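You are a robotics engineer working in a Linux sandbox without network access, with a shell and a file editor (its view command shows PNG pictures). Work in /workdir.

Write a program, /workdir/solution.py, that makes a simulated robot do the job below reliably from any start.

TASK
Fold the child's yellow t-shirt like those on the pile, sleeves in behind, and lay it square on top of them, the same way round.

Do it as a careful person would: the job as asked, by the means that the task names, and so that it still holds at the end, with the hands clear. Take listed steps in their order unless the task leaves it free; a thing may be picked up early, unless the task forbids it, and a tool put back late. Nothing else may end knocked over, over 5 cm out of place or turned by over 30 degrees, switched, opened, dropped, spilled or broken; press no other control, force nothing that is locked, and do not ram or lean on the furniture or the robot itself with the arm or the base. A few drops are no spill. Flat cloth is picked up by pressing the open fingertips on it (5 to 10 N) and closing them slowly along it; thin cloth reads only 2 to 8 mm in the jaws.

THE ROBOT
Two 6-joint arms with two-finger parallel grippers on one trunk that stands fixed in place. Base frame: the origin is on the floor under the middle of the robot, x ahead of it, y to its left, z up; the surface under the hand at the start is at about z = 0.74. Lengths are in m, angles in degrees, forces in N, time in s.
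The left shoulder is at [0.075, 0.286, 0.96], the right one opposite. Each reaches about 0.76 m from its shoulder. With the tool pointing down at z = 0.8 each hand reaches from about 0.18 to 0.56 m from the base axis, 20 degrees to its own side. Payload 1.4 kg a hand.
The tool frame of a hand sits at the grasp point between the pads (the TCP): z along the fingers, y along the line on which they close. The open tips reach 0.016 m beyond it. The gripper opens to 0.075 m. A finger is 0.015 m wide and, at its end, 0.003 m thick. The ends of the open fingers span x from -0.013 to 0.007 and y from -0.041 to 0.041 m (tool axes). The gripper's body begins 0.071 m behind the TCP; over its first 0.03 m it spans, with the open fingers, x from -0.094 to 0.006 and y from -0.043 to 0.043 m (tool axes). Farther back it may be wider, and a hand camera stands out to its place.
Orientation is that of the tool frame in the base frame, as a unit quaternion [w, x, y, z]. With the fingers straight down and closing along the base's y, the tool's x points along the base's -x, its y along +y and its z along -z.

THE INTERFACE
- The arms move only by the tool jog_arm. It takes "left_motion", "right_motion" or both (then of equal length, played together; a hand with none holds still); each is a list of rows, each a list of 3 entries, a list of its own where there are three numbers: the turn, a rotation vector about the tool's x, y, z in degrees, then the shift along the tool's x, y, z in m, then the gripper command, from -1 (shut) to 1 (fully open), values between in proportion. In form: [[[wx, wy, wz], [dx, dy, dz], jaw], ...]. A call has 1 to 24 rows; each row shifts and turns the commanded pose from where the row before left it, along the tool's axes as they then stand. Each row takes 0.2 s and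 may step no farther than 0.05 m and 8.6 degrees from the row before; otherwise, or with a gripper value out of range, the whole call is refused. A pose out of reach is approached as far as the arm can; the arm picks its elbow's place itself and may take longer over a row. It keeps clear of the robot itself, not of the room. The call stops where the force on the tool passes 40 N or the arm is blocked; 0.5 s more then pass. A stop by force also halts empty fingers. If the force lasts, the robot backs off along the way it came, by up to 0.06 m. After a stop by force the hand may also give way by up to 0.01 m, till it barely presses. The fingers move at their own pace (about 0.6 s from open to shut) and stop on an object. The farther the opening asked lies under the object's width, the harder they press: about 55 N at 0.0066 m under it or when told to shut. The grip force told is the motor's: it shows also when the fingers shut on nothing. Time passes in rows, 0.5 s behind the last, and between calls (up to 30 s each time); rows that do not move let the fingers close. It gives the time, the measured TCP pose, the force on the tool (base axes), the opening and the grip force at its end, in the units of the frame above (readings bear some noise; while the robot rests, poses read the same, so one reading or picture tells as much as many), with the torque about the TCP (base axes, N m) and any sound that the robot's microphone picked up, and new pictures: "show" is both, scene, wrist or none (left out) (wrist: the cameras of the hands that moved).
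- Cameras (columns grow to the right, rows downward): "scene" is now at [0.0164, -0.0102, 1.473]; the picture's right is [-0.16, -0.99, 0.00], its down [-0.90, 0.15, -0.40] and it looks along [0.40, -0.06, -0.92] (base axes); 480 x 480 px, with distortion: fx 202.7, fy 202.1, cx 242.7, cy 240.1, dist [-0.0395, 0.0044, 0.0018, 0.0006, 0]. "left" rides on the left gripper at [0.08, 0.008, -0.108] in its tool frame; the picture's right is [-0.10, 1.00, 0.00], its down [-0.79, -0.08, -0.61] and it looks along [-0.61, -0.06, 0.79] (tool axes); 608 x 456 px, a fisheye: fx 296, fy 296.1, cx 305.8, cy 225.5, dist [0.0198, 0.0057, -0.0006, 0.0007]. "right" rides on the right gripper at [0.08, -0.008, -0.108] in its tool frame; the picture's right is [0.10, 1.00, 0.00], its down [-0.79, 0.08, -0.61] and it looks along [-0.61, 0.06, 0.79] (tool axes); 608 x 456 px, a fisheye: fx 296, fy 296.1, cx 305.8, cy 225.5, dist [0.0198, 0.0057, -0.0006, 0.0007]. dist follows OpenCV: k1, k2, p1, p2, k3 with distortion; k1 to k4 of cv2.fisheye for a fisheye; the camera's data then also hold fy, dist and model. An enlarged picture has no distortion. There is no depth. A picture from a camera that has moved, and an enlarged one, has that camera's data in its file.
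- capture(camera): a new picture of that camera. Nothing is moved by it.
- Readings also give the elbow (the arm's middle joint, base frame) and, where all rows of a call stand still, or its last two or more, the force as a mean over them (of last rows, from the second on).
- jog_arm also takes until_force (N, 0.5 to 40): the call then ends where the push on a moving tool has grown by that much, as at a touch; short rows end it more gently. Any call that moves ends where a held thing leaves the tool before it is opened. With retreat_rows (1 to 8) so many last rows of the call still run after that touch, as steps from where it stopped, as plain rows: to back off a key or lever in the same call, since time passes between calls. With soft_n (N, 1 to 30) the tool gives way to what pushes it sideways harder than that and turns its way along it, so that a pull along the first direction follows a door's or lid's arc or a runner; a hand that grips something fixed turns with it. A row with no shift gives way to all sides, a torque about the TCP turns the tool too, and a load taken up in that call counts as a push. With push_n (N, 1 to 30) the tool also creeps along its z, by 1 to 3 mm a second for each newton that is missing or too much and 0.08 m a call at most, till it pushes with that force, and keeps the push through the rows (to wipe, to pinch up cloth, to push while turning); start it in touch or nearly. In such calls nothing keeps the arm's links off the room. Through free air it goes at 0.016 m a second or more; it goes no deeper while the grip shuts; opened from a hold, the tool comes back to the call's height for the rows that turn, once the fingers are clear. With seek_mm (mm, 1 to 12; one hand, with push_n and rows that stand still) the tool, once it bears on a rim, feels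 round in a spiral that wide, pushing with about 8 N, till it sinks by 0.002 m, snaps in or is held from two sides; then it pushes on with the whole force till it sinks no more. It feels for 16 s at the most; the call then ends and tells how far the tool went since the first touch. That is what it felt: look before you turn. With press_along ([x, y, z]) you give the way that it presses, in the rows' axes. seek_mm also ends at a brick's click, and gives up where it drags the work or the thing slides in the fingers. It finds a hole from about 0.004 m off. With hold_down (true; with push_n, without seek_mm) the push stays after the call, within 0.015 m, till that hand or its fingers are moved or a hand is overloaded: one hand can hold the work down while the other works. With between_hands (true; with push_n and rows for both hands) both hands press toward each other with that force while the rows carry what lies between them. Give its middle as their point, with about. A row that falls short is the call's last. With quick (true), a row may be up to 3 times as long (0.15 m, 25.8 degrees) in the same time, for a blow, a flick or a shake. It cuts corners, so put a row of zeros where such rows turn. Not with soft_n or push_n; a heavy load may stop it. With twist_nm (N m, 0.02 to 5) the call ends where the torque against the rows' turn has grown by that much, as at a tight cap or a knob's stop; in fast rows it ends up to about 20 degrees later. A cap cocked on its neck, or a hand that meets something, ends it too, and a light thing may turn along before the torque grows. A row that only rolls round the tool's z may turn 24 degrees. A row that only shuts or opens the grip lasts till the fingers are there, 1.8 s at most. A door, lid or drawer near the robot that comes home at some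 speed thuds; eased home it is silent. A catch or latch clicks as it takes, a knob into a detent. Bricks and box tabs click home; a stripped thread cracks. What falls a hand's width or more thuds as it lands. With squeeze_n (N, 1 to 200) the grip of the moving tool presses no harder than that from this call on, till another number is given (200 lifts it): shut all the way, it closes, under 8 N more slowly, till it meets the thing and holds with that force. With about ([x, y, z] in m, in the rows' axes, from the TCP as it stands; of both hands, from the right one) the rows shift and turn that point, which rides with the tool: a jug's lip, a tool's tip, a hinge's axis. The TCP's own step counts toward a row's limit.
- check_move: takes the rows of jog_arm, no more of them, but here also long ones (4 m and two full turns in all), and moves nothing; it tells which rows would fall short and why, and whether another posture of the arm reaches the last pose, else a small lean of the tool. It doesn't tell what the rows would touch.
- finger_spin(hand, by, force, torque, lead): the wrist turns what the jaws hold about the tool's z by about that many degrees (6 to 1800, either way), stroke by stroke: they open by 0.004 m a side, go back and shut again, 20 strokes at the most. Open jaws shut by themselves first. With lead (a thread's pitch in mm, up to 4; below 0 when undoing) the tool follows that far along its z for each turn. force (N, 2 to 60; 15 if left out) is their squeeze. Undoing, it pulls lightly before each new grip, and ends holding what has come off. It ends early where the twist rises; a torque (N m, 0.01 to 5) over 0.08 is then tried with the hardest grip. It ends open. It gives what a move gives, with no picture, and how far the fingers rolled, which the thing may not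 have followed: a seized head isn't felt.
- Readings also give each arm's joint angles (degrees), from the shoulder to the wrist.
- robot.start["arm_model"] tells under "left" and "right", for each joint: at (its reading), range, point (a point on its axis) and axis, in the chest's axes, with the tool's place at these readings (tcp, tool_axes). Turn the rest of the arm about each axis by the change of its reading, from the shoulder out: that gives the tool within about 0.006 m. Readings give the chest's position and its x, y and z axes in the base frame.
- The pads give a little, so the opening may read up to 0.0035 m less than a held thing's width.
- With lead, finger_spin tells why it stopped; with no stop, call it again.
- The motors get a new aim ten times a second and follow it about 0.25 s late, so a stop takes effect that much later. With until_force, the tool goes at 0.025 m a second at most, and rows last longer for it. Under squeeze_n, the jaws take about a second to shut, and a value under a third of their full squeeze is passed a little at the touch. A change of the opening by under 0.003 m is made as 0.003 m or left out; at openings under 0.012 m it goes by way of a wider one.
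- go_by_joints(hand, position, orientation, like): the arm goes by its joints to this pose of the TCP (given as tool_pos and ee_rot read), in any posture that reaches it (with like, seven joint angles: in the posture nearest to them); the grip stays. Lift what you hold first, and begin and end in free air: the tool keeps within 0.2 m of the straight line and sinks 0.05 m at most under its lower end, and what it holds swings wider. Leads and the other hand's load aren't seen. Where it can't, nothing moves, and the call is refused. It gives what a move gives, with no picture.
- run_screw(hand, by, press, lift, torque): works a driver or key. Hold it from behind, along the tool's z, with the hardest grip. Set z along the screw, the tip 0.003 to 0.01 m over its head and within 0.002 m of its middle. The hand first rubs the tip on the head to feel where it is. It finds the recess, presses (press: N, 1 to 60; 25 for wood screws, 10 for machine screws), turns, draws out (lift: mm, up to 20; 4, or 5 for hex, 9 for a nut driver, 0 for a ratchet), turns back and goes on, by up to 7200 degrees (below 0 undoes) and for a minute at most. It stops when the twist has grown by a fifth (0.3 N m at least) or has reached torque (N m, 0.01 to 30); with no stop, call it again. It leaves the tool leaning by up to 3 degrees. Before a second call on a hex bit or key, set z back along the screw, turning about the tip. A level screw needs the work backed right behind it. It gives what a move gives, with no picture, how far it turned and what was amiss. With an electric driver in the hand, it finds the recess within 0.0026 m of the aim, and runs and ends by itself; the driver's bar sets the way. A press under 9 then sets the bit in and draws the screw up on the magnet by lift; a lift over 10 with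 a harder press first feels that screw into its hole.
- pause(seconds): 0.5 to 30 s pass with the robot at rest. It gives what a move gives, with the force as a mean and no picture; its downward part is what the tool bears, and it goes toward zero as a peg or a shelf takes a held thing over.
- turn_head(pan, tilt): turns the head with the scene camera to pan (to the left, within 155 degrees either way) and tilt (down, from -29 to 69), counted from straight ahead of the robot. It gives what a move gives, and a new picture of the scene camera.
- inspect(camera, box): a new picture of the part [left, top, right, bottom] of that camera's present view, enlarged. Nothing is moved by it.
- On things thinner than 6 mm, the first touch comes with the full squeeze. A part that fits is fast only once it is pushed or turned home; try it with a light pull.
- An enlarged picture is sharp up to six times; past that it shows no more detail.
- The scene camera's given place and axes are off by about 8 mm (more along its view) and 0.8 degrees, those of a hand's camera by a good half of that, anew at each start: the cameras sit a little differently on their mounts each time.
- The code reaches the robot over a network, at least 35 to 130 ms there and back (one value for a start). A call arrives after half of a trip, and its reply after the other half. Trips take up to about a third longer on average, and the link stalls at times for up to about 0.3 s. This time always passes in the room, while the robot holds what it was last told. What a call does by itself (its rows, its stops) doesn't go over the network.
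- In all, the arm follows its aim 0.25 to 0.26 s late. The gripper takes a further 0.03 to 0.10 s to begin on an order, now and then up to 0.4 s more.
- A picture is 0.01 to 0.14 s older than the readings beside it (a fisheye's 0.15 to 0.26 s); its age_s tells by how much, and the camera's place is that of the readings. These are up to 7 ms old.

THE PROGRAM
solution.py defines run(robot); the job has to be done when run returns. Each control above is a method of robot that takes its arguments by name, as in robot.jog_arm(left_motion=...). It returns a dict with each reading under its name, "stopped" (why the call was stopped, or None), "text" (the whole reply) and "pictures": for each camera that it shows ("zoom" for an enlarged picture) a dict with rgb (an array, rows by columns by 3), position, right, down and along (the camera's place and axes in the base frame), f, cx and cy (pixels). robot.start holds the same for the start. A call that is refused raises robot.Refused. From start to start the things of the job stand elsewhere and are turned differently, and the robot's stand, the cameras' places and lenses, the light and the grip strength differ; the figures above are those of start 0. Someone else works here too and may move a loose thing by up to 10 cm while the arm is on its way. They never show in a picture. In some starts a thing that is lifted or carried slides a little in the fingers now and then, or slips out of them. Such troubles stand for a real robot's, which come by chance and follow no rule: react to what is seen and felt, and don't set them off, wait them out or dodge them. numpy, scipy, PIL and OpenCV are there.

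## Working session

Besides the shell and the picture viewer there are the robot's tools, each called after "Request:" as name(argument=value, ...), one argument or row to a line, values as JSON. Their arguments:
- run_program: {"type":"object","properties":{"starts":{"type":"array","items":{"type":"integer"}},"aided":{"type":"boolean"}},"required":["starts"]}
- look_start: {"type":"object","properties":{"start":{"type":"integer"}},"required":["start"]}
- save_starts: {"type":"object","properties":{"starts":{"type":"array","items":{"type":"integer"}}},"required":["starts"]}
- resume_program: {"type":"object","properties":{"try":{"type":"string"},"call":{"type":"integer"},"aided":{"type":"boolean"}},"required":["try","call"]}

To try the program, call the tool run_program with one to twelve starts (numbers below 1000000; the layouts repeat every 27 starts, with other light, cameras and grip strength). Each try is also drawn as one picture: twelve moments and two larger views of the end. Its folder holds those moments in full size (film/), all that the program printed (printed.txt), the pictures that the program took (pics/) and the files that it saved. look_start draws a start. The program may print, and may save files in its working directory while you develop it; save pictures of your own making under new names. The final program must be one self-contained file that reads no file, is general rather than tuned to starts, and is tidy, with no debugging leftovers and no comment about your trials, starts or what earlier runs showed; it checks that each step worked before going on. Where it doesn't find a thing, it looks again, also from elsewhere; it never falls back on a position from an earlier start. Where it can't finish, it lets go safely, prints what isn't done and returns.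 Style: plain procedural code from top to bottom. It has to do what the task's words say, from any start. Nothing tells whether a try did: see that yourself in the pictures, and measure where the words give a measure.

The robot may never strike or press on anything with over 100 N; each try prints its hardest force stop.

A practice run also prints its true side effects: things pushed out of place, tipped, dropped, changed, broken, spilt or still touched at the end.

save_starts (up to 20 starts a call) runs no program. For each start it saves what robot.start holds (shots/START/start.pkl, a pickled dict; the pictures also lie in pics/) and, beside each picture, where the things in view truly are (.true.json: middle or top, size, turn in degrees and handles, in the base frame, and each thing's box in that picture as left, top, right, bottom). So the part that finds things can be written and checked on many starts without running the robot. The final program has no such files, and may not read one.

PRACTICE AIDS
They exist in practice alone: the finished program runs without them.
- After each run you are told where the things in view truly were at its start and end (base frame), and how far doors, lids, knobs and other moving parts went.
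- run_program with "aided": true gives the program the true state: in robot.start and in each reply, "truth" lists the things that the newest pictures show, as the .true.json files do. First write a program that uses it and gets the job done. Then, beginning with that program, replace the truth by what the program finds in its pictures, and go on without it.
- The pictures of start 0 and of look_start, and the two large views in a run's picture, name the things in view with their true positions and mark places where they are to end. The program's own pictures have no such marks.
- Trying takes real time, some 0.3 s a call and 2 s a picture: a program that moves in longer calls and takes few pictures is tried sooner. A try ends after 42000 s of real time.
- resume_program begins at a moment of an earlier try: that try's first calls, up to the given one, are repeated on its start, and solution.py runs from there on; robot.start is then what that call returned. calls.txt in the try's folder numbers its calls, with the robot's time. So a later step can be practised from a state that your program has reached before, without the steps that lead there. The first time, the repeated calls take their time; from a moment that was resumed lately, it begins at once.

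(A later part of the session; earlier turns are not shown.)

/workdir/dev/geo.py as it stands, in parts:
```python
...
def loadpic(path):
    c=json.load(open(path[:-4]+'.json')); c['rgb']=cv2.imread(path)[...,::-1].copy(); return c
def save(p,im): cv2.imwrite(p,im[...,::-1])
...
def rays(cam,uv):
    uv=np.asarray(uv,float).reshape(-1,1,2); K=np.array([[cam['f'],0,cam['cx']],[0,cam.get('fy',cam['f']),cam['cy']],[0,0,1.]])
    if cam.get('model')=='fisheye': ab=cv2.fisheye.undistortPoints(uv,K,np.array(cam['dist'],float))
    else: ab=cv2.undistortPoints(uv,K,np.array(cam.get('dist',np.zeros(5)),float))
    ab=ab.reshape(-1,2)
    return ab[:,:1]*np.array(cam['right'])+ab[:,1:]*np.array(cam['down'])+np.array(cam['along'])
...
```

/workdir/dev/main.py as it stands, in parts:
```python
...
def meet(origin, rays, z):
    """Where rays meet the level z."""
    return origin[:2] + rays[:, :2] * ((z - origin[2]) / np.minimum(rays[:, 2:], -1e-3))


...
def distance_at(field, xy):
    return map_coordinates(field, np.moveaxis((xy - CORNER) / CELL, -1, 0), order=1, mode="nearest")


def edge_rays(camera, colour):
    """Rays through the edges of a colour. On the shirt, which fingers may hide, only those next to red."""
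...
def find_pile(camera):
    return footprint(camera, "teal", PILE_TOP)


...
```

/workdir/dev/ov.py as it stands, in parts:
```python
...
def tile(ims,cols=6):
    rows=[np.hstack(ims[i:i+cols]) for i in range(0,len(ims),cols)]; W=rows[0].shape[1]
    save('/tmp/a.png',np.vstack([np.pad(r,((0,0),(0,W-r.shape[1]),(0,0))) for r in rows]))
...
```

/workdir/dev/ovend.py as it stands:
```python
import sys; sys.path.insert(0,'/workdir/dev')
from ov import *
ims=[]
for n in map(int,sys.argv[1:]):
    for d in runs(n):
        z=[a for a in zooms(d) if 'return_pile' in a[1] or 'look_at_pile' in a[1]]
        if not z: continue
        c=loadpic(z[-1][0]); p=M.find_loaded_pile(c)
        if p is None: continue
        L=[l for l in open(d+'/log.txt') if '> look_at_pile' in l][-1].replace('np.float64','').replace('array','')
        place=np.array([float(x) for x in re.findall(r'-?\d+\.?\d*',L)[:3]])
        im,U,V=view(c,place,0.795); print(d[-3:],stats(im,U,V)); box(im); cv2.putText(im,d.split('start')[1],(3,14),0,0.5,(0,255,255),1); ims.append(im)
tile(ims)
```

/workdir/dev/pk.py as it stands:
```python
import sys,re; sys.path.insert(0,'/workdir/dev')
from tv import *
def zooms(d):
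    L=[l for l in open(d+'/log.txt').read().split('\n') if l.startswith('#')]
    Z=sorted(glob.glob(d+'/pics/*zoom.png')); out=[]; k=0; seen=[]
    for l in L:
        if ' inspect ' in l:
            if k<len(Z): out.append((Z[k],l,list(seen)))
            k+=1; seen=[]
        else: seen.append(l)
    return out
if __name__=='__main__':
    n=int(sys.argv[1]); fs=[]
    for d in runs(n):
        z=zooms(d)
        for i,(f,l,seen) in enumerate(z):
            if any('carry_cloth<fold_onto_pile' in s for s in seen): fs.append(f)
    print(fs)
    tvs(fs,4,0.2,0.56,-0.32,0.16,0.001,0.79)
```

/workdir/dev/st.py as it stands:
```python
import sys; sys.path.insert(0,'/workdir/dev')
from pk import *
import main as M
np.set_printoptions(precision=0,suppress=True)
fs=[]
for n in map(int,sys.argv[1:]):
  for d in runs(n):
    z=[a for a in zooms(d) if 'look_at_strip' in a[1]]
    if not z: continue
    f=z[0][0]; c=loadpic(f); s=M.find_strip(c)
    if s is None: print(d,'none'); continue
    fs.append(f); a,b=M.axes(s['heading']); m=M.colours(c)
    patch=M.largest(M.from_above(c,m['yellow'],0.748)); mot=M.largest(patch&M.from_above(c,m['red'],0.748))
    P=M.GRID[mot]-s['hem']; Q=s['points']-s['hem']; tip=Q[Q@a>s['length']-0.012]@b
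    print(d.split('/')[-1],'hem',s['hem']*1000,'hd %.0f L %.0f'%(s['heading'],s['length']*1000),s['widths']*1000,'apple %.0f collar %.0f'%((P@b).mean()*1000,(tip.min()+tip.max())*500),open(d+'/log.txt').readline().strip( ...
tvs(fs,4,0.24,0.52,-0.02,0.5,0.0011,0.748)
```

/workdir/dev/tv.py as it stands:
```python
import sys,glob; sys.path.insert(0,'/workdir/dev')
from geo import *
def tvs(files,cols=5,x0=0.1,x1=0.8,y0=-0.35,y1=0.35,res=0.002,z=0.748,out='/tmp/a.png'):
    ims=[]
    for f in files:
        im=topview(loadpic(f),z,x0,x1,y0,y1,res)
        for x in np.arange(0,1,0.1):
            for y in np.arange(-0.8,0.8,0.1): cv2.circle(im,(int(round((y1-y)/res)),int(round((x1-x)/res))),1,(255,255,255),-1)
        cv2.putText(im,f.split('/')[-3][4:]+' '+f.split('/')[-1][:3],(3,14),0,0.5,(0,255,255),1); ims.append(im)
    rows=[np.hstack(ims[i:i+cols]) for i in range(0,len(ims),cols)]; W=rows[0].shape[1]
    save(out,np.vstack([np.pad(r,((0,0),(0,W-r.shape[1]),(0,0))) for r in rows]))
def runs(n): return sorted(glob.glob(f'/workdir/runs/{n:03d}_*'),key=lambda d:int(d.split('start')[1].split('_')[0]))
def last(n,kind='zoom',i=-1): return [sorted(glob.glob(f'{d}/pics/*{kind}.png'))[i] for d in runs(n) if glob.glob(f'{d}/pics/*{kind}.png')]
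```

```bash
cd /workdir; python3 dev/ov.py 043; cp /tmp/a.png /tmp/b.png; python3 dev/st.py 043 | cut -c1-150; cp /tmp/a.png /tmp/c.png; python3 dev/ovend.py 043 | cut -c1-200; for d in runs/043_*; do echo $d $(grep -h "> trailing" $d/log.txt | cut -c14-); done
```

```text
406 strip hd +0 hem u 180 v -2 | u -115..120 v 106..-88 L 235 W 194 fold l/r -115 -64 sides@fold [ 81. -87.] @sh [101. -84.] apple v -15
408 strip hd +6 hem u 179 v +4 | u -104..123 v 123..-86 L 227 W 209 fold l/r -104 -84 sides@fold [ 94. -76.] @sh [122. -83.] apple v -12
415 strip hd -0 hem u 182 v +3 | u -116..131 v 106..-107 L 247 W 213 fold l/r -104 -116 sides@fold [  90. -102.] @sh [ 101. -106.] apple v -8
419 strip hd -0 hem u 177 v -5 | u -113..118 v 105..-92 L 231 W 197 fold l/r -113 -107 sides@fold [ 74. -92.] @sh [102. -90.] apple v -17
420 strip hd -4 hem u 184 v -4 | u -114..111 v 107..-95 L 225 W 202 fold l/r -113 -110 sides@fold [ 82. -88.] @sh [105. -94.] apple v -4
421 strip hd -5 hem u 172 v -4 | u -114..131 v 120..-80 L 245 W 200 fold l/r -114 -97 sides@fold [ 91. -79.] @sh [119. -75.] apple v -4
422 strip hd +2 hem u 174 v -2 | u -106..110 v 102..-96 L 216 W 198 fold l/r -106 -100 sides@fold [ 84. -83.] @sh [101. -95.] apple v -17
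423 strip hd -2 hem u 171 v -10 | u -116..113 v 104..-103 L 229 W 207 fold l/r -107 -116 sides@fold [ 82. -86.] @sh [ 102. -101.] apple v -6
424 strip hd -4 hem u 175 v -11 | u -122..111 v 123..-107 L 233 W 230 fold l/r -107 -120 sides@fold [ 94. -95.] @sh [ 102. -106.] apple v -3
428 strip hd -1 hem u 177 v +4 | u -133..117 v 99..-121 L 250 W 220 fold l/r -99 -132 sides@fold [  98. -112.] @sh [  92. -119.] apple v 17
430 strip hd -3 hem u 193 v -7 | u -118..115 v 94..-94 L 233 W 188 fold l/r -114 -60 sides@fold [ 64. -94.] @sh [ 93. -87.] apple v -25
043_start406 hem [359.   9.] hd 83 L 426 [133. 164. 160. 159. 159. 160. 165. 158. 156.] apple -10 collar -3 406 None
043_start408 hem [365.  26.] hd 84 L 423 [156. 159. 160. 161. 160. 156. 159. 153. 156.] apple -14 collar -8 408 None
043_start415 hem [406.   4.] hd 85 L 443 [174. 170. 170. 172. 178. 178. 174. 174. 170.] apple -4 collar -6 415 None
043_start418 hem [375.   3.] hd 84 L 435 [181. 182. 180. 177. 171. 169. 170. 162. 159.] apple -1 collar 4 418 None
043_start419 hem [386.  16.] hd 87 L 428 [174. 169. 165. 163. 160. 156. 155. 152. 146.] apple -5 collar -3 419 None
043_start420 hem [364.  11.] hd 84 L 429 [163. 165. 167. 162. 161. 164. 168. 153. 144.] apple -6 collar 33 420 None
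043_start421 hem [376.  17.] hd 87 L 417 [169. 164. 161. 158. 156. 157. 160. 156. 152.] apple -3 collar -5 421 None
043_start422 hem [355.  19.] hd 86 L 411 [177. 172. 164. 161. 156. 155. 156. 152. 135.] apple -10 collar -10 422 None
043_start423 hem [382.   9.] hd 85 L 431 [172. 167. 164. 159. 160. 165. 170. 155. 155.] apple -7 collar -12 423 None
043_start424 hem [385.  -8.] hd 86 L 425 [217. 191. 173. 169. 169. 171. 171. 166. 161.] apple -7 collar 0 424 None
043_start428 hem [413. -45.] hd 92 L 414 [198. 196. 187. 172. 170. 172. 172. 174. 172.] apple 10 collar -12 428 None
043_start430 hem [377.  13.] hd 87 L 428 [162. 157. 155. 160. 160. 157. 157. 150. 146.] apple -3 collar -8 430 None
406 u -120..113 v 106..-89 L 233 W 195 fold l/r -120 -50 sides@fold [ 86. -88.] @sh [105. -84.] apple v -18
408 u -109..113 v 121..-99 L 222 W 220 fold l/r -109 -27 sides@fold [ 83. -92.] @sh [106. -91.] apple v -33
415 u -113..123 v 104..-110 L 236 W 214 fold l/r -113 -111 sides@fold [ 91. -98.] @sh [ 103. -108.] apple v -4
419 u -116..114 v 108..-91 L 230 W 199 fold l/r -116 -103 sides@fold [ 76. -89.] @sh [107. -87.] apple v -17
420 u -115..111 v 109..-93 L 226 W 202 fold l/r -115 -105 sides@fold [ 79. -90.] @sh [108. -92.] apple v -9
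421 u -114..118 v 119..-101 L 232 W 220 fold l/r -114 -96 sides@fold [ 89. -97.] @sh [104. -82.] apple v -20
422 u -104..109 v 114..-92 L 213 W 206 fold l/r -104 -94 sides@fold [ 92. -82.] @sh [112. -91.] apple v -19
423 u -117..117 v 106..-98 L 234 W 204 fold l/r -113 -115 sides@fold [ 90. -78.] @sh [103. -97.] apple v 1
424 u -116..109 v 125..-110 L 225 W 235 fold l/r -106 -116 sides@fold [ 99. -95.] @sh [ 100. -109.] apple v -4
428 u -123..121 v 111..-106 L 244 W 217 fold l/r -33 -122 sides@fold [110. -89.] @sh [  98. -105.] apple v 32
430 u -116..115 v 96..-93 L 231 W 189 fold l/r -115 -99 sides@fold [ 64. -93.] @sh [ 94. -82.] apple v -20
runs/043_start406 0.018 0.008
runs/043_start408 0.0194 0.0282
runs/043_start415 0.0196 0.0013
runs/043_start418
runs/043_start419 0.0141 0.0005
runs/043_start420 0.0069 -0.0035
runs/043_start421 -0.0099 0.0148
runs/043_start422 0.0128 0.0034
runs/043_start423 0.0171 -0.003
runs/043_start424 0.0625 -0.0047
runs/043_start428 0.0097 0.011
runs/043_start430 0.0116 0.0027
```

View /tmp/b.png

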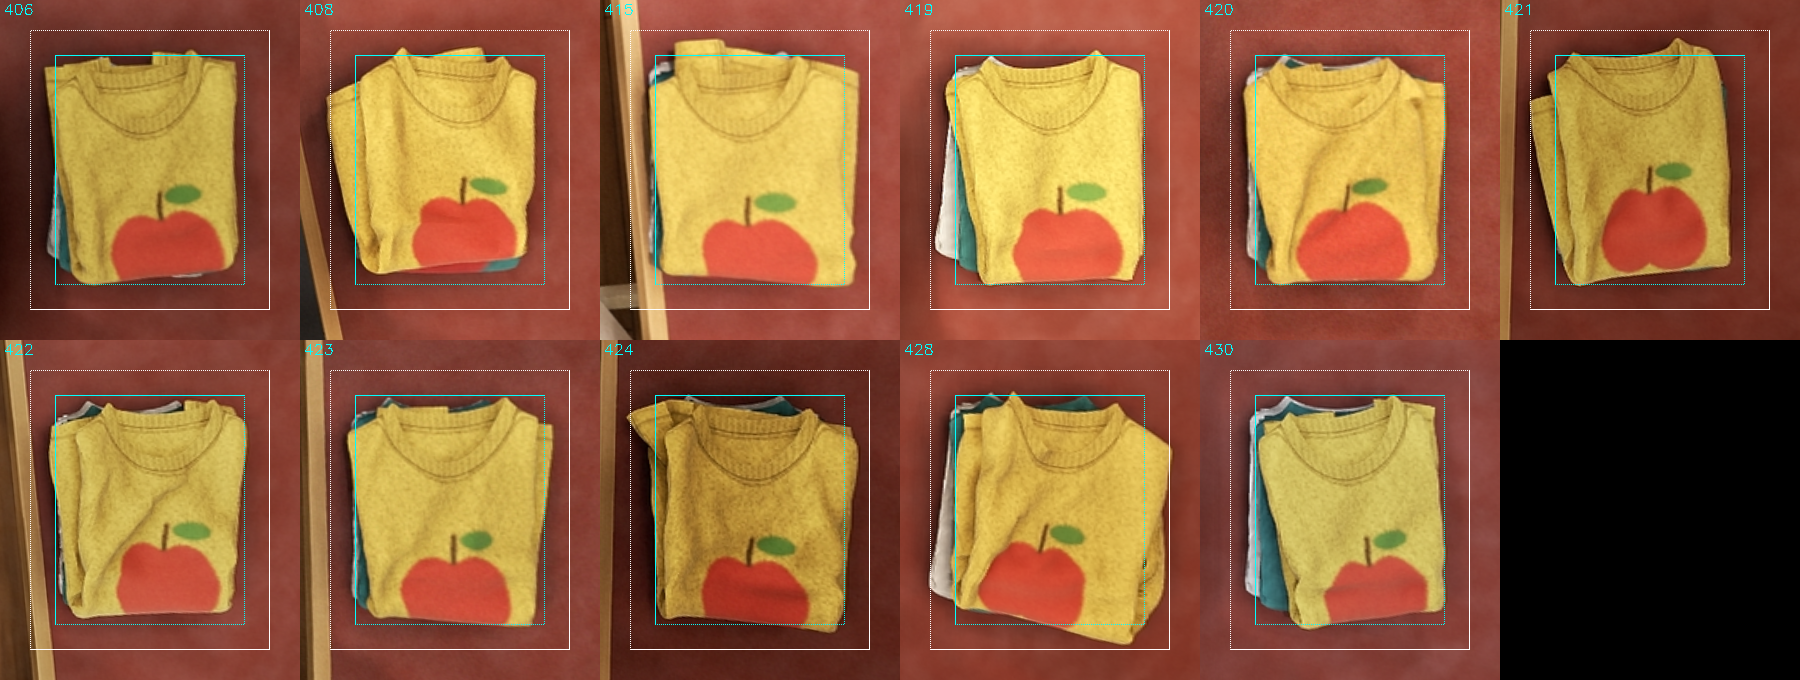

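View /tmp/c.png

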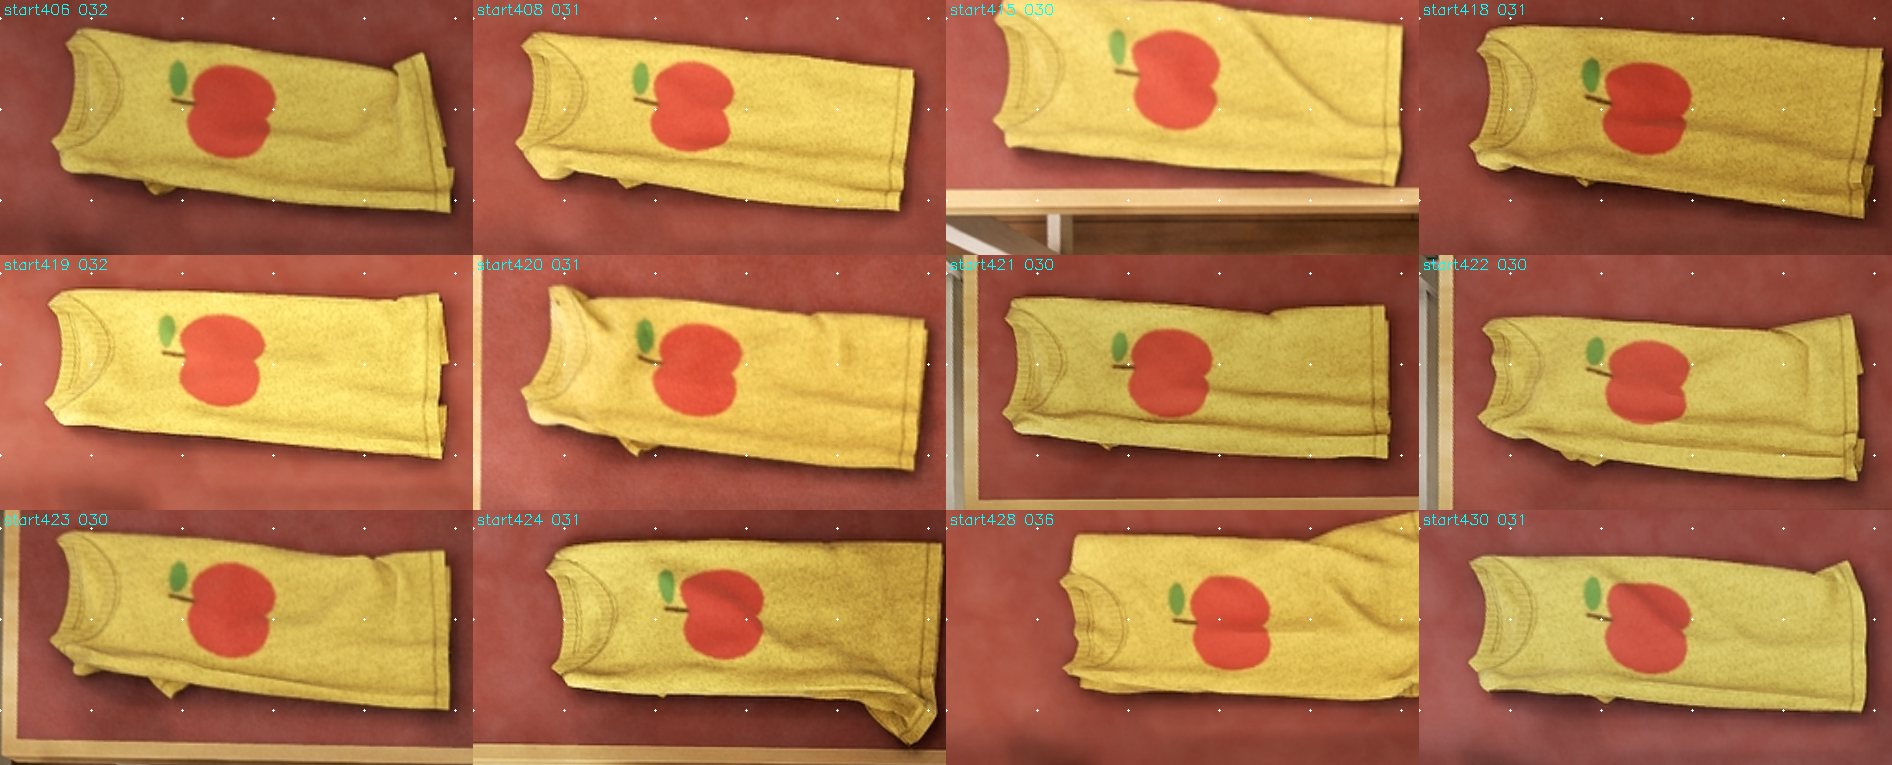

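View /tmp/a.png

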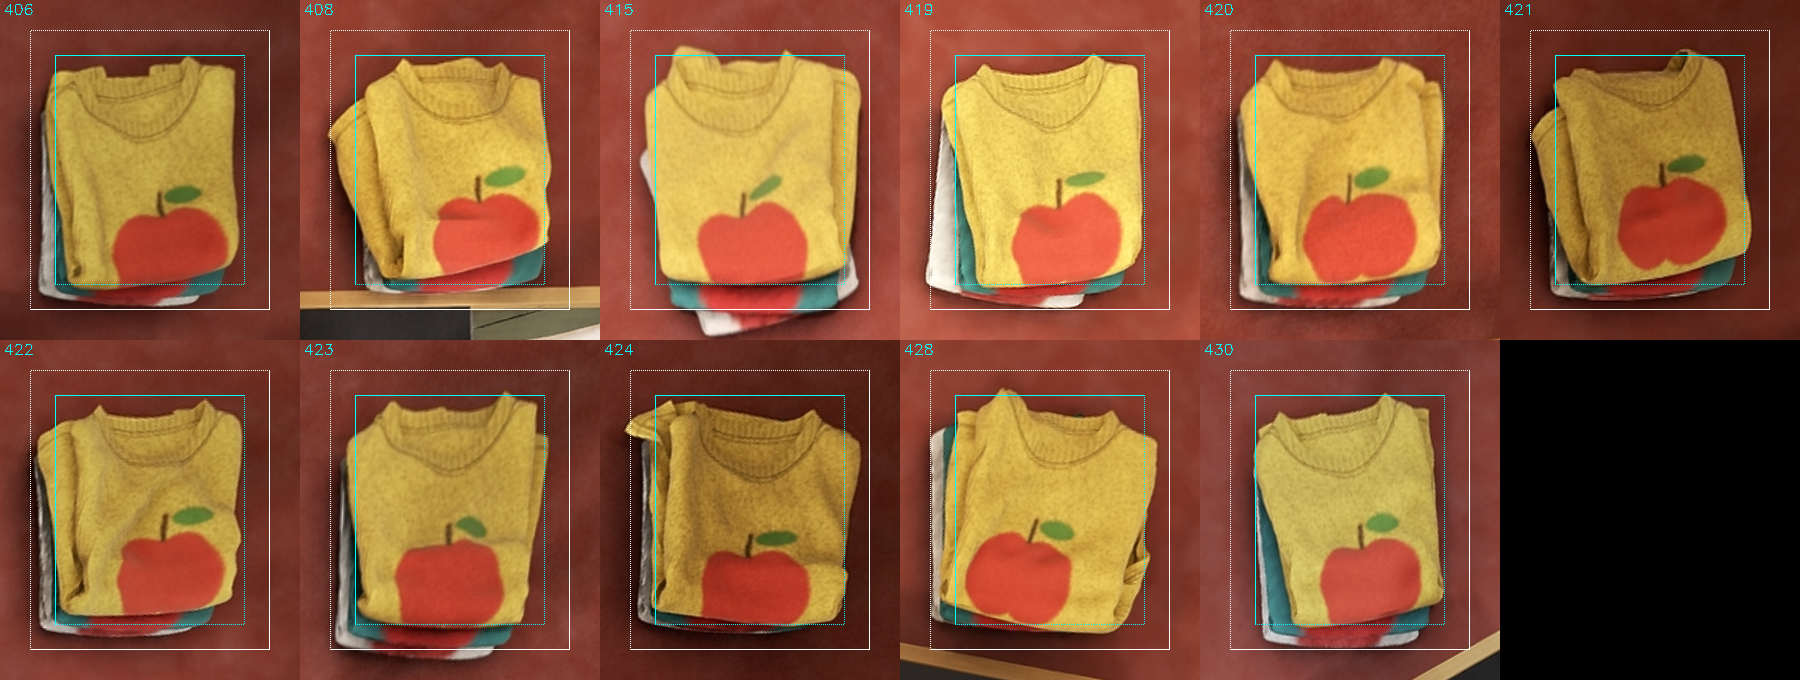

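```bash
cd /workdir/dev; python3 pl.py 43 i 418 | cut -c1-300; python3 pl.py 43 o 408 430 421 415| cut -c1-220; grep -h "find_strip\|find_pile" ../runs/043_start418/log.txt | cut -c1-220
```

```text
== 418 home  [0.424, -0.455, -10.186 pushes 3 0
  rw(4,-0)@90/0/15.0+0t+0 [ 24. -36. 12] [-1.8 -1.4 -4.4] [0.99 0 ] short -> [ 0.456 -0.301 -9.081] E [ 7. -4.] 1.1
  unseen rw(-15,0)@90/-7/17.0-3t+1 BAD [ -54. -57. -161] [-2 -1.5 0.8] [0.96 0 ] -> [ 0.455 -0.301 -9.27 ] E [-113. 102.] -90.4
  rw(-15,0)@90/-7/17.0-3t+1 BAD [ -54. -57. -161] [-2 -1.5 0.8] [0.96 0 ] -> [ 0.345 -0.087 65.478] E [ 29. -91.] -15.4
== 408 home  [0.345, -0.445, 3.237 pushes 7 10
  rw(10,-0)@180/-4/9.9+0t+0 [ 0. -16. -5] [-3.4 3 -2.6] [0.87 0 ] -> [ 0.342 -0.233 102.938] E [ -1. -13.] -5.5
  rw(10,1)@180/-2/7.8+0t-3 [ 0. -16. -5] [-3.4 3 -2.6] [0.87 0 ] -> [ 0.373 -0.297 111.867] E [-7. 1.] -2.9
  rw(10,-0)@180/4/10.7+3t+0 [ 0. -16. -5] [-3.4 3 -2.6] [0.87 0 ] -> [ 0.371 -0.393 70.951] E [-12. 9.] -8.5
  rw(10,-0)@90/7/7.1+8t+0 [ 0. -16. -5] [-3.4 3 -2.6] [0.87 0 ] -> [ 0.298 -0.33 32.731] E [25. 4.] -3.3
  r(16,-36)@270/4/4.8+8t+0 [ 0. -16. -5] [-3.4 3 -2.6] [0.87 0 ] -> [ 0.305 -0.366 0.686] E [-11. -10.] -18.7
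  rw(10,-0)@270/-3/6.5+12t+0 [ 0. -16. -5] [-3.4 3 -2.6] [0.87 0 ] -> [ 0.311 -0.427 16.109] E [-4. -3.] 1.8
  rw(10,-0)@270/1/5.3+14t+0 [ 0. -16. -5] [-3.4 3 -2.6] [0.87 0 ] -> [ 0.319 -0.476 9.399] E [-4. -4.] -3.0
  rw(10,-0)@90/5/2.9+15t+0 [ 0. -16. -5] [-3.4 3 -2.6] [0.87 0 ] -> [ 0.313 -0.408 -10.12 ] E [39. 5.] -9.4
  rw(10,-0)@90/-4/7.1+15t+0 [ 0. -16. -5] [-3.4 3 -2.6] [0.87 0 ] -> [ 0.309 -0.299 10.122] E [37. -4.] 0.3
  rw(10,-0)@270/0/15.0+15t+1 [ 0. -16. -5] [-3.4 3 -2.6] [0.87 0 ] -> [ 0.313 -0.443 -0.776] E [ -8. -21.] -10.9
== 415 home  [0.566, -0.33, -20.681 pushes 3 7
  rw(10,-0)@180/-3/9.9+0t+0 [ 15. -17. -4] [0.4 0.2 2.8] [0.9 0 ] -> [ 0.427 -0.267 104.687] E [-1. -4.] -3.7
  hindered rw(10,-0)@0/6/9.2+0t+0 [ 15. -17. -4] [0.4 0.2 2.8] [0.9 0 ] short -> [ 0.447 -0.178 60.749] E [2. 2.] -6.0
  r(16,19)@270/7/3.8+0t+0 [ 15. -17. -4] [0.4 0.2 2.8] [0.9 0 ] -> [ 0.455 -0.208 37.934] E [ -9. -19.] -3.0
  rw(10,-0)@270/2/16.0+4t+0 [ 15. -17. -4] [0.4 0.2 2.8] [0.9 0 ] -> [ 0.49 -0.364 -11.34 ] E [ 4. -34.] -25.4
  rw(10,2)@270/2/7.1+2t-12 [ 15. -17. -4] [0.4 0.2 2.8] [0.9 0 ] -> [ 0.458 -0.44 -29.508] E [11. -6.] -7.5
  rw(10,-0)@90/6/3.3-2t+0 [ 15. -17. -4] [0.4 0.2 2.8] [0.9 0 ] -> [ 0.477 -0.424 -41.35 ] E [-9. -5.] 3.1
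  rw(10,-0)@90/-1/12.3+2t+0 [ 15. -17. -4] [0.4 0.2 2.8] [0.9 0 ] -> [ 0.553 -0.326 -36.552] E [ 1. -3.] -4.4
== 421 home  [0.436, -0.525, -3.868 pushes 3 8
  rw(10,-0)@180/-4/6.5+0t+0 [ 9. 1. -19] [-9.1 -0 -2.6] [0.88 0 ] -> [ 0.376 -0.225 107.82 ] E [ 11. -23.] -4.5
  rw(10,-0)@180/4/8.5-4t+0 [ 9. 1. -19] [-9.1 -0 -2.6] [0.88 0 ] -> [ 0.381 -0.308 76.931] E [-2. 10.] -8.7
  rw(10,-0)@0/5/5.9-4t+0 [ 9. 1. -19] [-9.1 -0 -2.6] [0.88 0 ] -> [ 0.398 -0.246 64.195] E [ 2. 19.] 8.8
  hindered rw(10,-1)@0/5/2.5-4t+5 [ 9. 1. -19] [-9.1 -0 -2.6] [0.88 0 ] short -> [ 0.41 -0.231 64.34 ] E [-5. 1.] 9.3
  rw(10,-0)@90/7/2.9-4t+0 [ 9. 1. -19] [-9.1 -0 -2.6] [0.88 0 ] -> [ 0.378 -0.209 51.451] E [10. 2.] 1.3
  rw(10,-0)@270/6/12.3-8t+0 [ 9. 1. -19] [-9.1 -0 -2.6] [0.88 0 ] -> [ 0.421 -0.296 -4.153] E [-23. -3.] -3.8
  rw(10,-0)@270/-1/17.0+1t+0 [ 9. 1. -19] [-9.1 -0 -2.6] [0.88 0 ] -> [ 0.419 -0.456 2.802] E [-11. -7.] -4.9
  rw(10,1)@270/0/6.5+5t-3 [ 9. 1. -19] [-9.1 -0 -2.6] [0.88 0 ] -> [ 0.418 -0.511 0.701] E [-10. -3.] -2.1
== 430 home  [0.366, -0.37, -22.046 pushes 8 4
  rw(10,-0)@180/1/10.7+0t+0 [-11. -19. -2] [-1.8 0.3 0.4] [0.98 0 ] -> [ 0.367 -0.301 84.673] E [9. 1.] 0.4
  rw(10,-0)@0/5/7.8-4t+0 [-11. -19. -2] [-1.8 0.3 0.4] [0.98 0 ] -> [ 0.397 -0.232 57.303] E [-3. 3.] -2.0
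  rw(10,-0)@90/7/4.8-2t+0 [-11. -19. -2] [-1.8 0.3 0.4] [0.98 0 ] -> [ 0.372 -0.202 33.761] E [-8. -4.] -0.1
  rw(10,-0)@270/5/17.0+1t+0 [-11. -19. -2] [-1.8 0.3 0.4] [0.98 0 ] -> [ 0.37 -0.352 -29.284] E [ -7. -12.] -3.5
   > find_strip {'hem': [0.375, 0.003], 'heading': 84.171, 'length': 0.435, 'widths': [0.181, 0.182, 0.18, 0.177, 0.171, 0.169, 0.17, 0.162, 0.159]}
   > find_pile {'place': [0.424, -0.455, -10.186], 'length': 0.231, 'width': 0.196}
   > find_pile {'place': [0.456, -0.301, -9.081], 'length': 0.231, 'width': 0.197}
   > find_pile {'place': [0.455, -0.301, -9.27], 'length': 0.231, 'width': 0.197}
   > find_pile {'place': [0.345, -0.087, 65.478], 'length': 0.237, 'width': 0.196}
```

View /workdir/runs/043_start418/film.png

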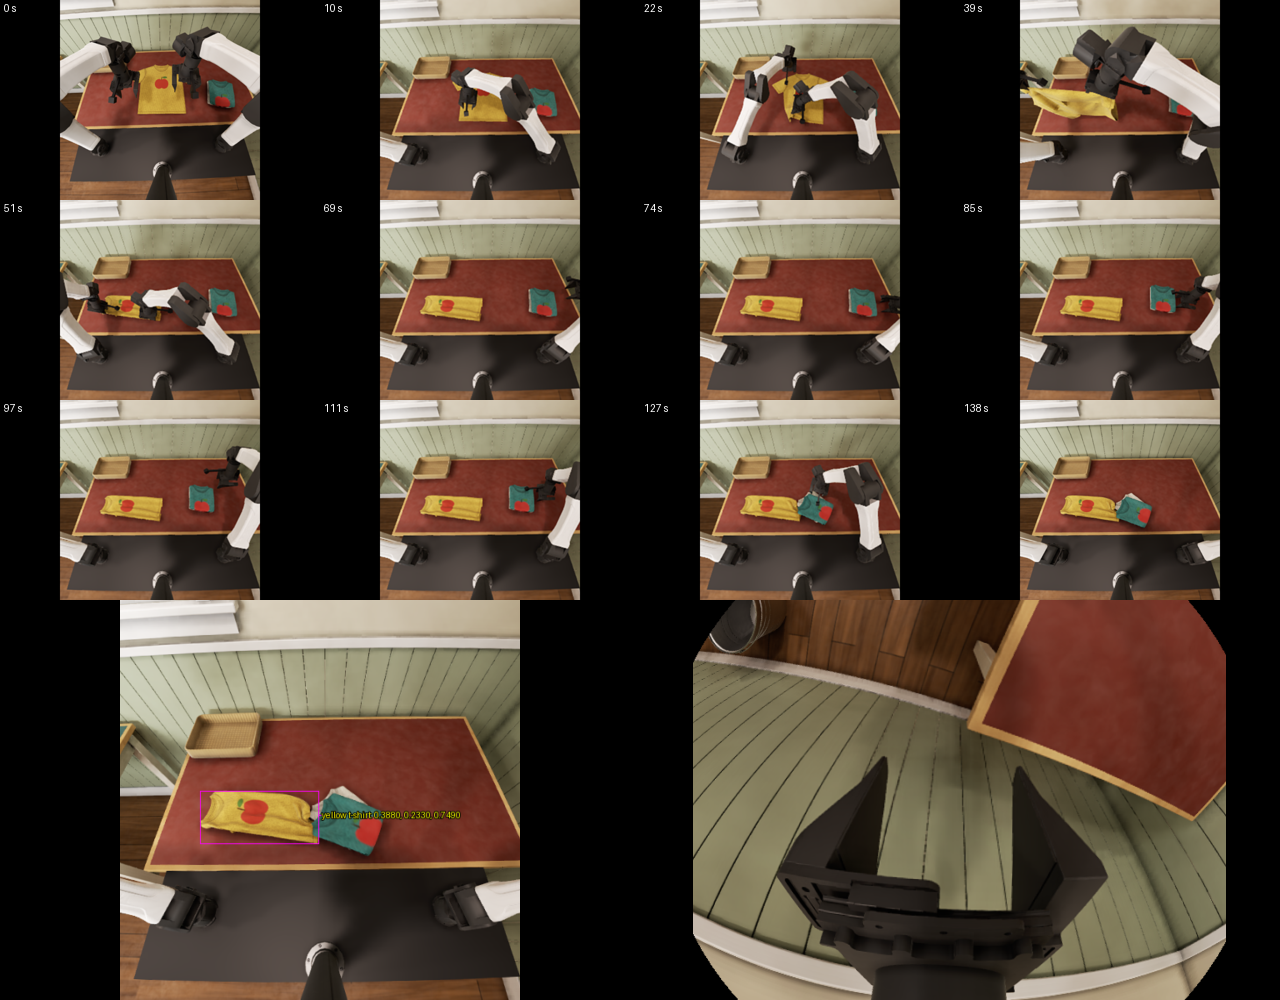

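```bash
cd /workdir; ls runs/043_start418/pics | grep -v json | tail -14 | tr '\n' ' '; grep -n "" runs/043_start418/log.txt | sed -n '/look<slide_pile/,$p' | cut -c1-170 | head -90; cat dev/eye.py | head -30
```

```text
000_scene.png 001_scene.png 003_zoom.png 007_right.png 015_left.png 031_zoom.png 032_zoom.png 033_zoom.png 037_right.png 052_zoom.png 056_right.png 058_zoom.png 075_zoom.png 082_zoom.png 65:#25 inspect look<slide_pile<bring_pile t=None real=1753
66:#26 jog_arm reach_over<push_pile<slide_pile t=68.9 real=1790
67:     r p=[ 0.411 -0.527  0.888] e=[-0.  2.  5.] rot=[1. 0. 0.] F=[0.1, -0.3, 0.4] w=74.8
68:#27 pause reach_over<push_pile<slide_pile t=70.0 real=1794
69:     l p=[0.149 0.601 1.005] F=[-1.2, -0.2, -0.2] q=[-72.5, 19.5, 0.0, 75.9, 84.6, 91.4, -2.3] rot=[-0.008, -0.575, 0.818, 0.01]
70:     r p=[ 0.412 -0.527  0.888] F=[0.4, 0.0, 0.0] q=[-39.8, 42.5, 0.0, 68.2, 71.9, 85.8, 60.9] rot=[-0.03, 0.77, 0.637, 0.032]
71:#28 capture hand_error<hand_error<error_over_pile t=None real=1796
72:   > hand_error ('right', 'ok', (array([ 24., -36.,  12.]), array([-1.8, -1.4, -4.4]), array([0.99, 0.  ])))
73:#29 jog_arm push_pile<slide_pile<bring_pile t=72.0 real=1801
74:     r p=[ 0.377 -0.558  0.781] e=[2. 4. 3.] rot=[ 1.  0. -1.] F=[-0.4, 0.6, -0.5] w=74.8
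75:#30 jog_arm push_pile<slide_pile<bring_pile t=74.2 real=1807 STOP=stopped in row 8 (right hand): the force on the tool changed by as much as was asked; the commanded p
76:     r p=[ 0.379 -0.561  0.758] e=[ 3.  1. 20.] rot=[ 0. -0. -1.] F=[1.9, -1.3, 3.9] w=74.8
77:#31 jog_arm push_pile<slide_pile<bring_pile t=75.4 real=1811 STOP=stopped in row 3 (right hand): the force on the tool changed by as much as was asked; the commanded p
78:     r p=[ 0.379 -0.561  0.758] e=[ 4.  1. 20.] rot=[ 0. -0. -1.] F=[1.3, -1.4, 3.0] w=74.8
79:#32 jog_arm push_pile<slide_pile<bring_pile t=77.0 real=1816
80:     r p=[ 0.375 -0.538  0.763] e=[-5.  0. -2.] rot=[0. 0. 1.] F=[1.4, -1.1, -0.2] w=74.8
81:#33 jog_arm push_pile<slide_pile<bring_pile t=79.7 real=1827
82:     r p=[ 0.39  -0.489  0.765] e=[ 1. -3. -1.] rot=[-1.  0.  0.] F=[1.1, -1.9, -0.7] w=74.8
83:#34 jog_arm push_pile<slide_pile<bring_pile t=82.4 real=1844
84:     r p=[ 0.399 -0.436  0.765] e=[ 0. -2.  0.] rot=[-1.  1. -0.] F=[1.6, -1.6, -0.8] w=74.8
85:#35 jog_arm push_pile<slide_pile<bring_pile t=85.1 real=1860
86:     r p=[ 0.408 -0.383  0.765] e=[ 0. -1.  0.] rot=[-0. -0.  0.] F=[1.8, -2.4, -0.5] w=74.8
87:#36 jog_arm push_pile<slide_pile<bring_pile t=86.1 real=1866
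88:     r p=[ 0.41  -0.376  0.766] e=[ 1. -0.  1.] rot=[-0. -0.  0.] F=[1.3, -1.0, -0.7] w=74.8
89:#37 jog_arm push_pile<slide_pile<bring_pile t=87.4 real=1871
90:     r p=[ 0.412 -0.402  0.874] e=[ 7. -2. -2.] rot=[-0. -2. -1.] F=[-1.0, 0.4, -1.0] w=74.8
91:   > push_pile ('made', 'rw(4,-0)@90/0/15.0+0t+0')
92:#38 jog_arm stand_aside<slide_pile<bring_pile t=91.0 real=1881
93:     l p=[0.149 0.599 1.   ] e=[-1. -1.  0.] rot=[-0.  1.  0.] F=[0.5, 0.9, -0.7] w=30.4
94:     r p=[ 0.152 -0.602  1.005] e=[ 2. -2.  5.] rot=[ 0.  1. -0.] F=[-1.9, 2.3, -0.5] w=74.8
95:#39 inspect look<search<look_at_pile t=None real=1883
96:   > find_pile {'place': [0.456, -0.301, -9.081], 'length': 0.231, 'width': 0.197}
97:   > look_at_pile (array([ 0.456, -0.301, -9.081]), 'err n,t,deg', array([ 7., -4.]), np.float64(1.1))
98:#40 jog_arm reach_over<push_pile<slide_pile t=95.6 real=1897
99:     r p=[ 0.491 -0.368  0.884] e=[-8.  9.  3.] rot=[2. 1. 2.] F=[-0.4, -0.2, -0.8] w=74.8
100:#41 pause reach_over<push_pile<slide_pile t=96.7 real=1901
101:     l p=[0.149 0.599 1.   ] F=[-0.1, 1.3, -0.1] q=[-72.8, 19.5, 0.0, 77.3, 83.8, 90.5, -2.4] rot=[-0.006, -0.576, 0.817, 0.0]
102:     r p=[ 0.492 -0.368  0.884] F=[-1.7, 0.4, 0.4] q=[-9.4, 39.6, 0.0, 71.8, 68.2, 103.8, 86.0] rot=[0.077, 0.735, 0.668, -0.092]
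103:#42 capture hand_error<hand_error<error_over_pile t=None real=1904
104:   > hand_error ('right', 'BAD', (array([ -54.,  -57., -161.]), array([-2. , -1.5,  0.8]), array([0.96, 0.  ])))
105:   > push_pile ('unseen', 'rw(-15,0)@90/-7/17.0-3t+1')
106:#43 jog_arm stand_aside<slide_pile<bring_pile t=101.1 real=1915
107:     l p=[0.149 0.6   0.999] e=[-1. -0. -1.] rot=[-0.  0.  0.] F=[0.1, 0.9, 1.1] w=30.4
108:     r p=[ 0.151 -0.601  1.001] e=[ 1. -1.  1.] rot=[-1. -0. -1.] F=[-0.8, 1.3, -1.2] w=74.8
109:#44 inspect look<search<look_at_pile t=None real=1916
110:   > find_pile {'place': [0.455, -0.301, -9.27], 'length': 0.231, 'width': 0.197}
111:   > look_at_pile (array([ 0.455, -0.301, -9.27 ]), 'err n,t,deg', array([-113.,  102.]), np.float64(-90.4))
112:#45 jog_arm reach_over<push_pile<slide_pile t=105.6 real=1927
113:     r p=[ 0.454 -0.398  0.87 ] e=[-9. 13.  4.] rot=[2. 1. 3.] F=[-2.7, 0.5, -0.9] w=74.8
114:#46 pause reach_over<push_pile<slide_pile t=106.6 real=1930
115:     l p=[0.149 0.6   0.999] F=[0.2, 1.5, -0.1] q=[-73.1, 19.2, 0.0, 77.7, 83.3, 90.1, -2.7] rot=[-0.002, -0.576, 0.818, 0.0]
116:     r p=[ 0.456 -0.399  0.87 ] F=[-1.4, 0.1, 0.1] q=[-14.7, 32.9, 0.0, 85.9, 58.4, 103.0, 76.0] rot=[0.078, 0.708, 0.697, -0.084]
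117:#47 jog_arm push_pile<slide_pile<bring_pile t=108.0 real=1933
118:     r p=[ 0.46  -0.411  0.779] e=[-3. -0.  2.] rot=[ 0.  1. -0.] F=[0.3, 1.2, 0.8] w=74.8
119:#48 jog_arm push_pile<slide_pile<bring_pile t=110.2 real=1937 STOP=stopped in row 8 (right hand): the force on the tool changed by as much as was asked; the commanded
120:     r p=[ 0.465 -0.412  0.757] e=[ 2. -1. 20.] rot=[-0. -0. -0.] F=[0.3, 0.6, 3.4] w=74.8
121:#49 jog_arm push_pile<slide_pile<bring_pile t=111.4 real=1940 STOP=stopped in row 3 (right hand): the force on the tool changed by as much as was asked; the commanded
122:     r p=[ 0.465 -0.412  0.757] e=[ 2. -1. 20.] rot=[-0. -0. -0.] F=[0.7, 0.1, 3.7] w=74.8
123:#50 jog_arm push_pile<slide_pile<bring_pile t=113.1 real=1946
124:     r p=[ 0.468 -0.387  0.762] e=[ 1. -1. -2.] rot=[-0.  0.  1.] F=[2.3, -1.0, -1.0] w=74.8
125:#51 jog_arm push_pile<slide_pile<bring_pile t=117.3 real=1969
126:     r p=[ 0.509 -0.309  0.769] e=[ 3. -3.  5.] rot=[-1. -1. -1.] F=[-3.5, -1.3, 0.9] w=74.8
127:#52 jog_arm push_pile<slide_pile<bring_pile t=119.5 real=1983 STOP=stopped in row 2 (right hand): the force on the tool changed by as much as was asked; the commanded
128:     r p=[ 0.517 -0.287  0.768] e=[  7. -82.   5.] rot=[ -2.  -2. -23.] F=[1.8, 1.0, 2.8] w=74.8
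129:#53 jog_arm push_pile<slide_pile<bring_pile t=127.3 real=2120
130:     r p=[ 0.474 -0.121  0.77 ] e=[13. -4.  3.] rot=[-1. -2. -2.] F=[4.2, -2.7, 4.6] w=74.8
131:#54 jog_arm push_pile<slide_pile<bring_pile t=129.0 real=2177
132:     r p=[ 0.457 -0.106  0.769] e=[6. 1. 2.] rot=[-0. -1. -1.] F=[4.3, -0.8, 6.2] w=74.8
133:#55 jog_arm push_pile<slide_pile<bring_pile t=130.3 real=2208
134:     r p=[ 0.478 -0.106  0.87 ] e=[-4.  5. -9.] rot=[2. 3. 1.] F=[-0.4, 0.6, -1.0] w=74.8
135:   > push_pile ('made', 'rw(-15,0)@90/-7/17.0-3t+1')
136:#56 jog_arm stand_aside<slide_pile<bring_pile t=133.7 real=2218
137:     l p=[0.15 0.6  1.  ] e=[0. 0. 0.] rot=[0. 0. 0.] F=[-0.1, 0.4, 0.7] w=30.4
138:     r p=[ 0.155 -0.608  1.013] e=[ 5. -8. 13.] rot=[-2.  1.  0.] F=[-1.2, 1.1, -1.2] w=74.8
139:#57 inspect look<search<look_at_pile t=None real=2219
140:   > find_pile {'place': [0.345, -0.087, 65.478], 'length': 0.237, 'width': 0.196}
141:   > look_at_pile (array([ 0.345, -0.087, 65.478]), 'err n,t,deg', array([ 29., -91.]), np.float64(-15.4))
142:#58 jog_arm let_go t=134.7 real=2222
143:     l p=[0.151 0.604 1.019] e=[  1.   3. -41.] rot=[ 1. -0. -0.] F=[-0.2, -1.7, -1.3] w=30.4
144:     r p=[ 0.153 -0.605  1.017] e=[ -2.   3. -57.] rot=[ 1.  0. -0.] F=[-0.4, 1.8, -2.7] w=74.8
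145:     TEXT left hand out of reach, approached as far as the arm can: row 1 (row 1: joint 4 at its end (1 is at the shoulder); short by 0.011 m and 0.0 degrees) | right
146:#59 jog_arm let_go t=135.5 real=2225
147:     l p=[0.15  0.601 1.02 ] e=[  0.   1. -40.] rot=[ 0. -0.  0.] F=[0.5, 0.4, 0.6] w=30.4
148:     r p=[ 0.153 -0.605  1.017] e=[ -2.   3. -57.] rot=[ 1.  0. -0.] F=[0.2, -1.1, 0.8] w=74.8
149:     TEXT left hand out of reach, approached as far as the arm can: row 1 (row 1: joint 4 at its end (1 is at the shoulder); short by 0.02 m and 1.0 degrees) | right 
150:#60 jog_arm let_go t=136.2 real=2227
151:     l p=[0.15 0.6  1.02] e=[ -0.   0. -41.] rot=[ 0. -0. -0.] F=[0.7, 1.7, 0.2] w=30.4
152:     r p=[ 0.152 -0.604  1.018] e=[ -2.   5. -55.] rot=[ 1.  0. -0.] F=[1.4, -0.7, -0.4] w=74.8
153:     TEXT left hand out of reach, approached as far as the arm can: row 1 (row 1: joint 4 at its end (1 is at the shoulder); short by 0.019 m and 0.0 degrees) | right
154:#61 jog_arm let_go t=137.0 real=2229
import sys,glob,json,os,re; sys.path.insert(0,'/workdir/dev')
import numpy as np
np.set_printoptions(precision=3,suppress=True)
for d in sorted(glob.glob(f'runs/{int(sys.argv[1]):03d}_*')):
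    fs=sorted(glob.glob(d+'/pics/*_left.json')); both=[f for f in fs if os.path.exists(f.replace('left','right'))][1:]
    L=open(d+'/log.txt').read().split('\n'); i=[k for k,l in enumerate(L) if 'carry_cloth<fold_onto' in l]
    print(d[-3:],*[np.array(json.load(open(f))['position']) for f in both[-2:]],re.sub(r'\s+',' ',L[i[-1]+1]), re.sub(r'\s+',' ',L[i[-1]+2])[:60])
```

```bash
cd /workdir; cat > dev/fit1.py <<'E'
import sys,re; sys.path.insert(0,'/workdir/dev')
from ov import *
from scipy.optimize import least_squares
from scipy.spatial.transform import Rotation
np.set_printoptions(precision=1,suppress=True)
d='runs/043_start418/pics/'
pile=M.find_pile(loadpic(d+'052_zoom.png')); cam=loadpic(d+'056_right.png')
tool=np.array([0.492,-0.368,0.884]); origin=np.array(cam['position']); rays=M.edge_rays(cam,'teal'); print(len(rays),origin)
def misfit(error, rays):
    turn = Rotation.from_rotvec(error[3:])
    eye, turned = tool + error[:3] + turn.apply(origin - tool), turn.apply(rays)
    return np.min([M.distance_at(pile["edges"], M.meet(eye, turned, z)) for z in pile["levels"]], 0) * np.abs(rays[:, 2])**1.5 * 1000
def fit(error):
    usual=np.array([0.012, 0.012, 0.006, 0.05, 0.05, 0.05])
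    for gate, scale in ((30, 4), (10, 1.5), (4, 1)):
        near = rays[np.abs(misfit(error, rays)) < gate]
        if len(near) < 80: return 0, error
        error = least_squares(lambda e: np.r_[misfit(e, near), np.tile(e / usual, len(near) // 12)], error, loss="soft_l1", f_scale=scale, x_scale=usual).x
    return np.mean(np.abs(misfit(error, rays)) < 3), error
for y in (0,-0.035,0.035):
    m,e=fit(np.array([0,y,0,0,0,0.])); print(y,round(m,2),e[:3]*1000,np.degrees(e[3:]))
z=loadpic(d+'075_zoom.png')['rgb']; save('/tmp/a.png',np.hstack([cam['rgb'],cv2.resize(z,(456,456))]))
E
python3 dev/fit1.py
```

```text
379 [ 0.5 -0.3  1. ]
0 0.95 [16.  -9.  14.2] [-2.9 -7.5 -3.2]
-0.035 0.95 [15.9 -9.1 14.2] [-2.8 -7.6 -3.2]
0.035 0.96 [ -54.2  -56.7 -160.5] [-2.  -1.9  0.8]
```

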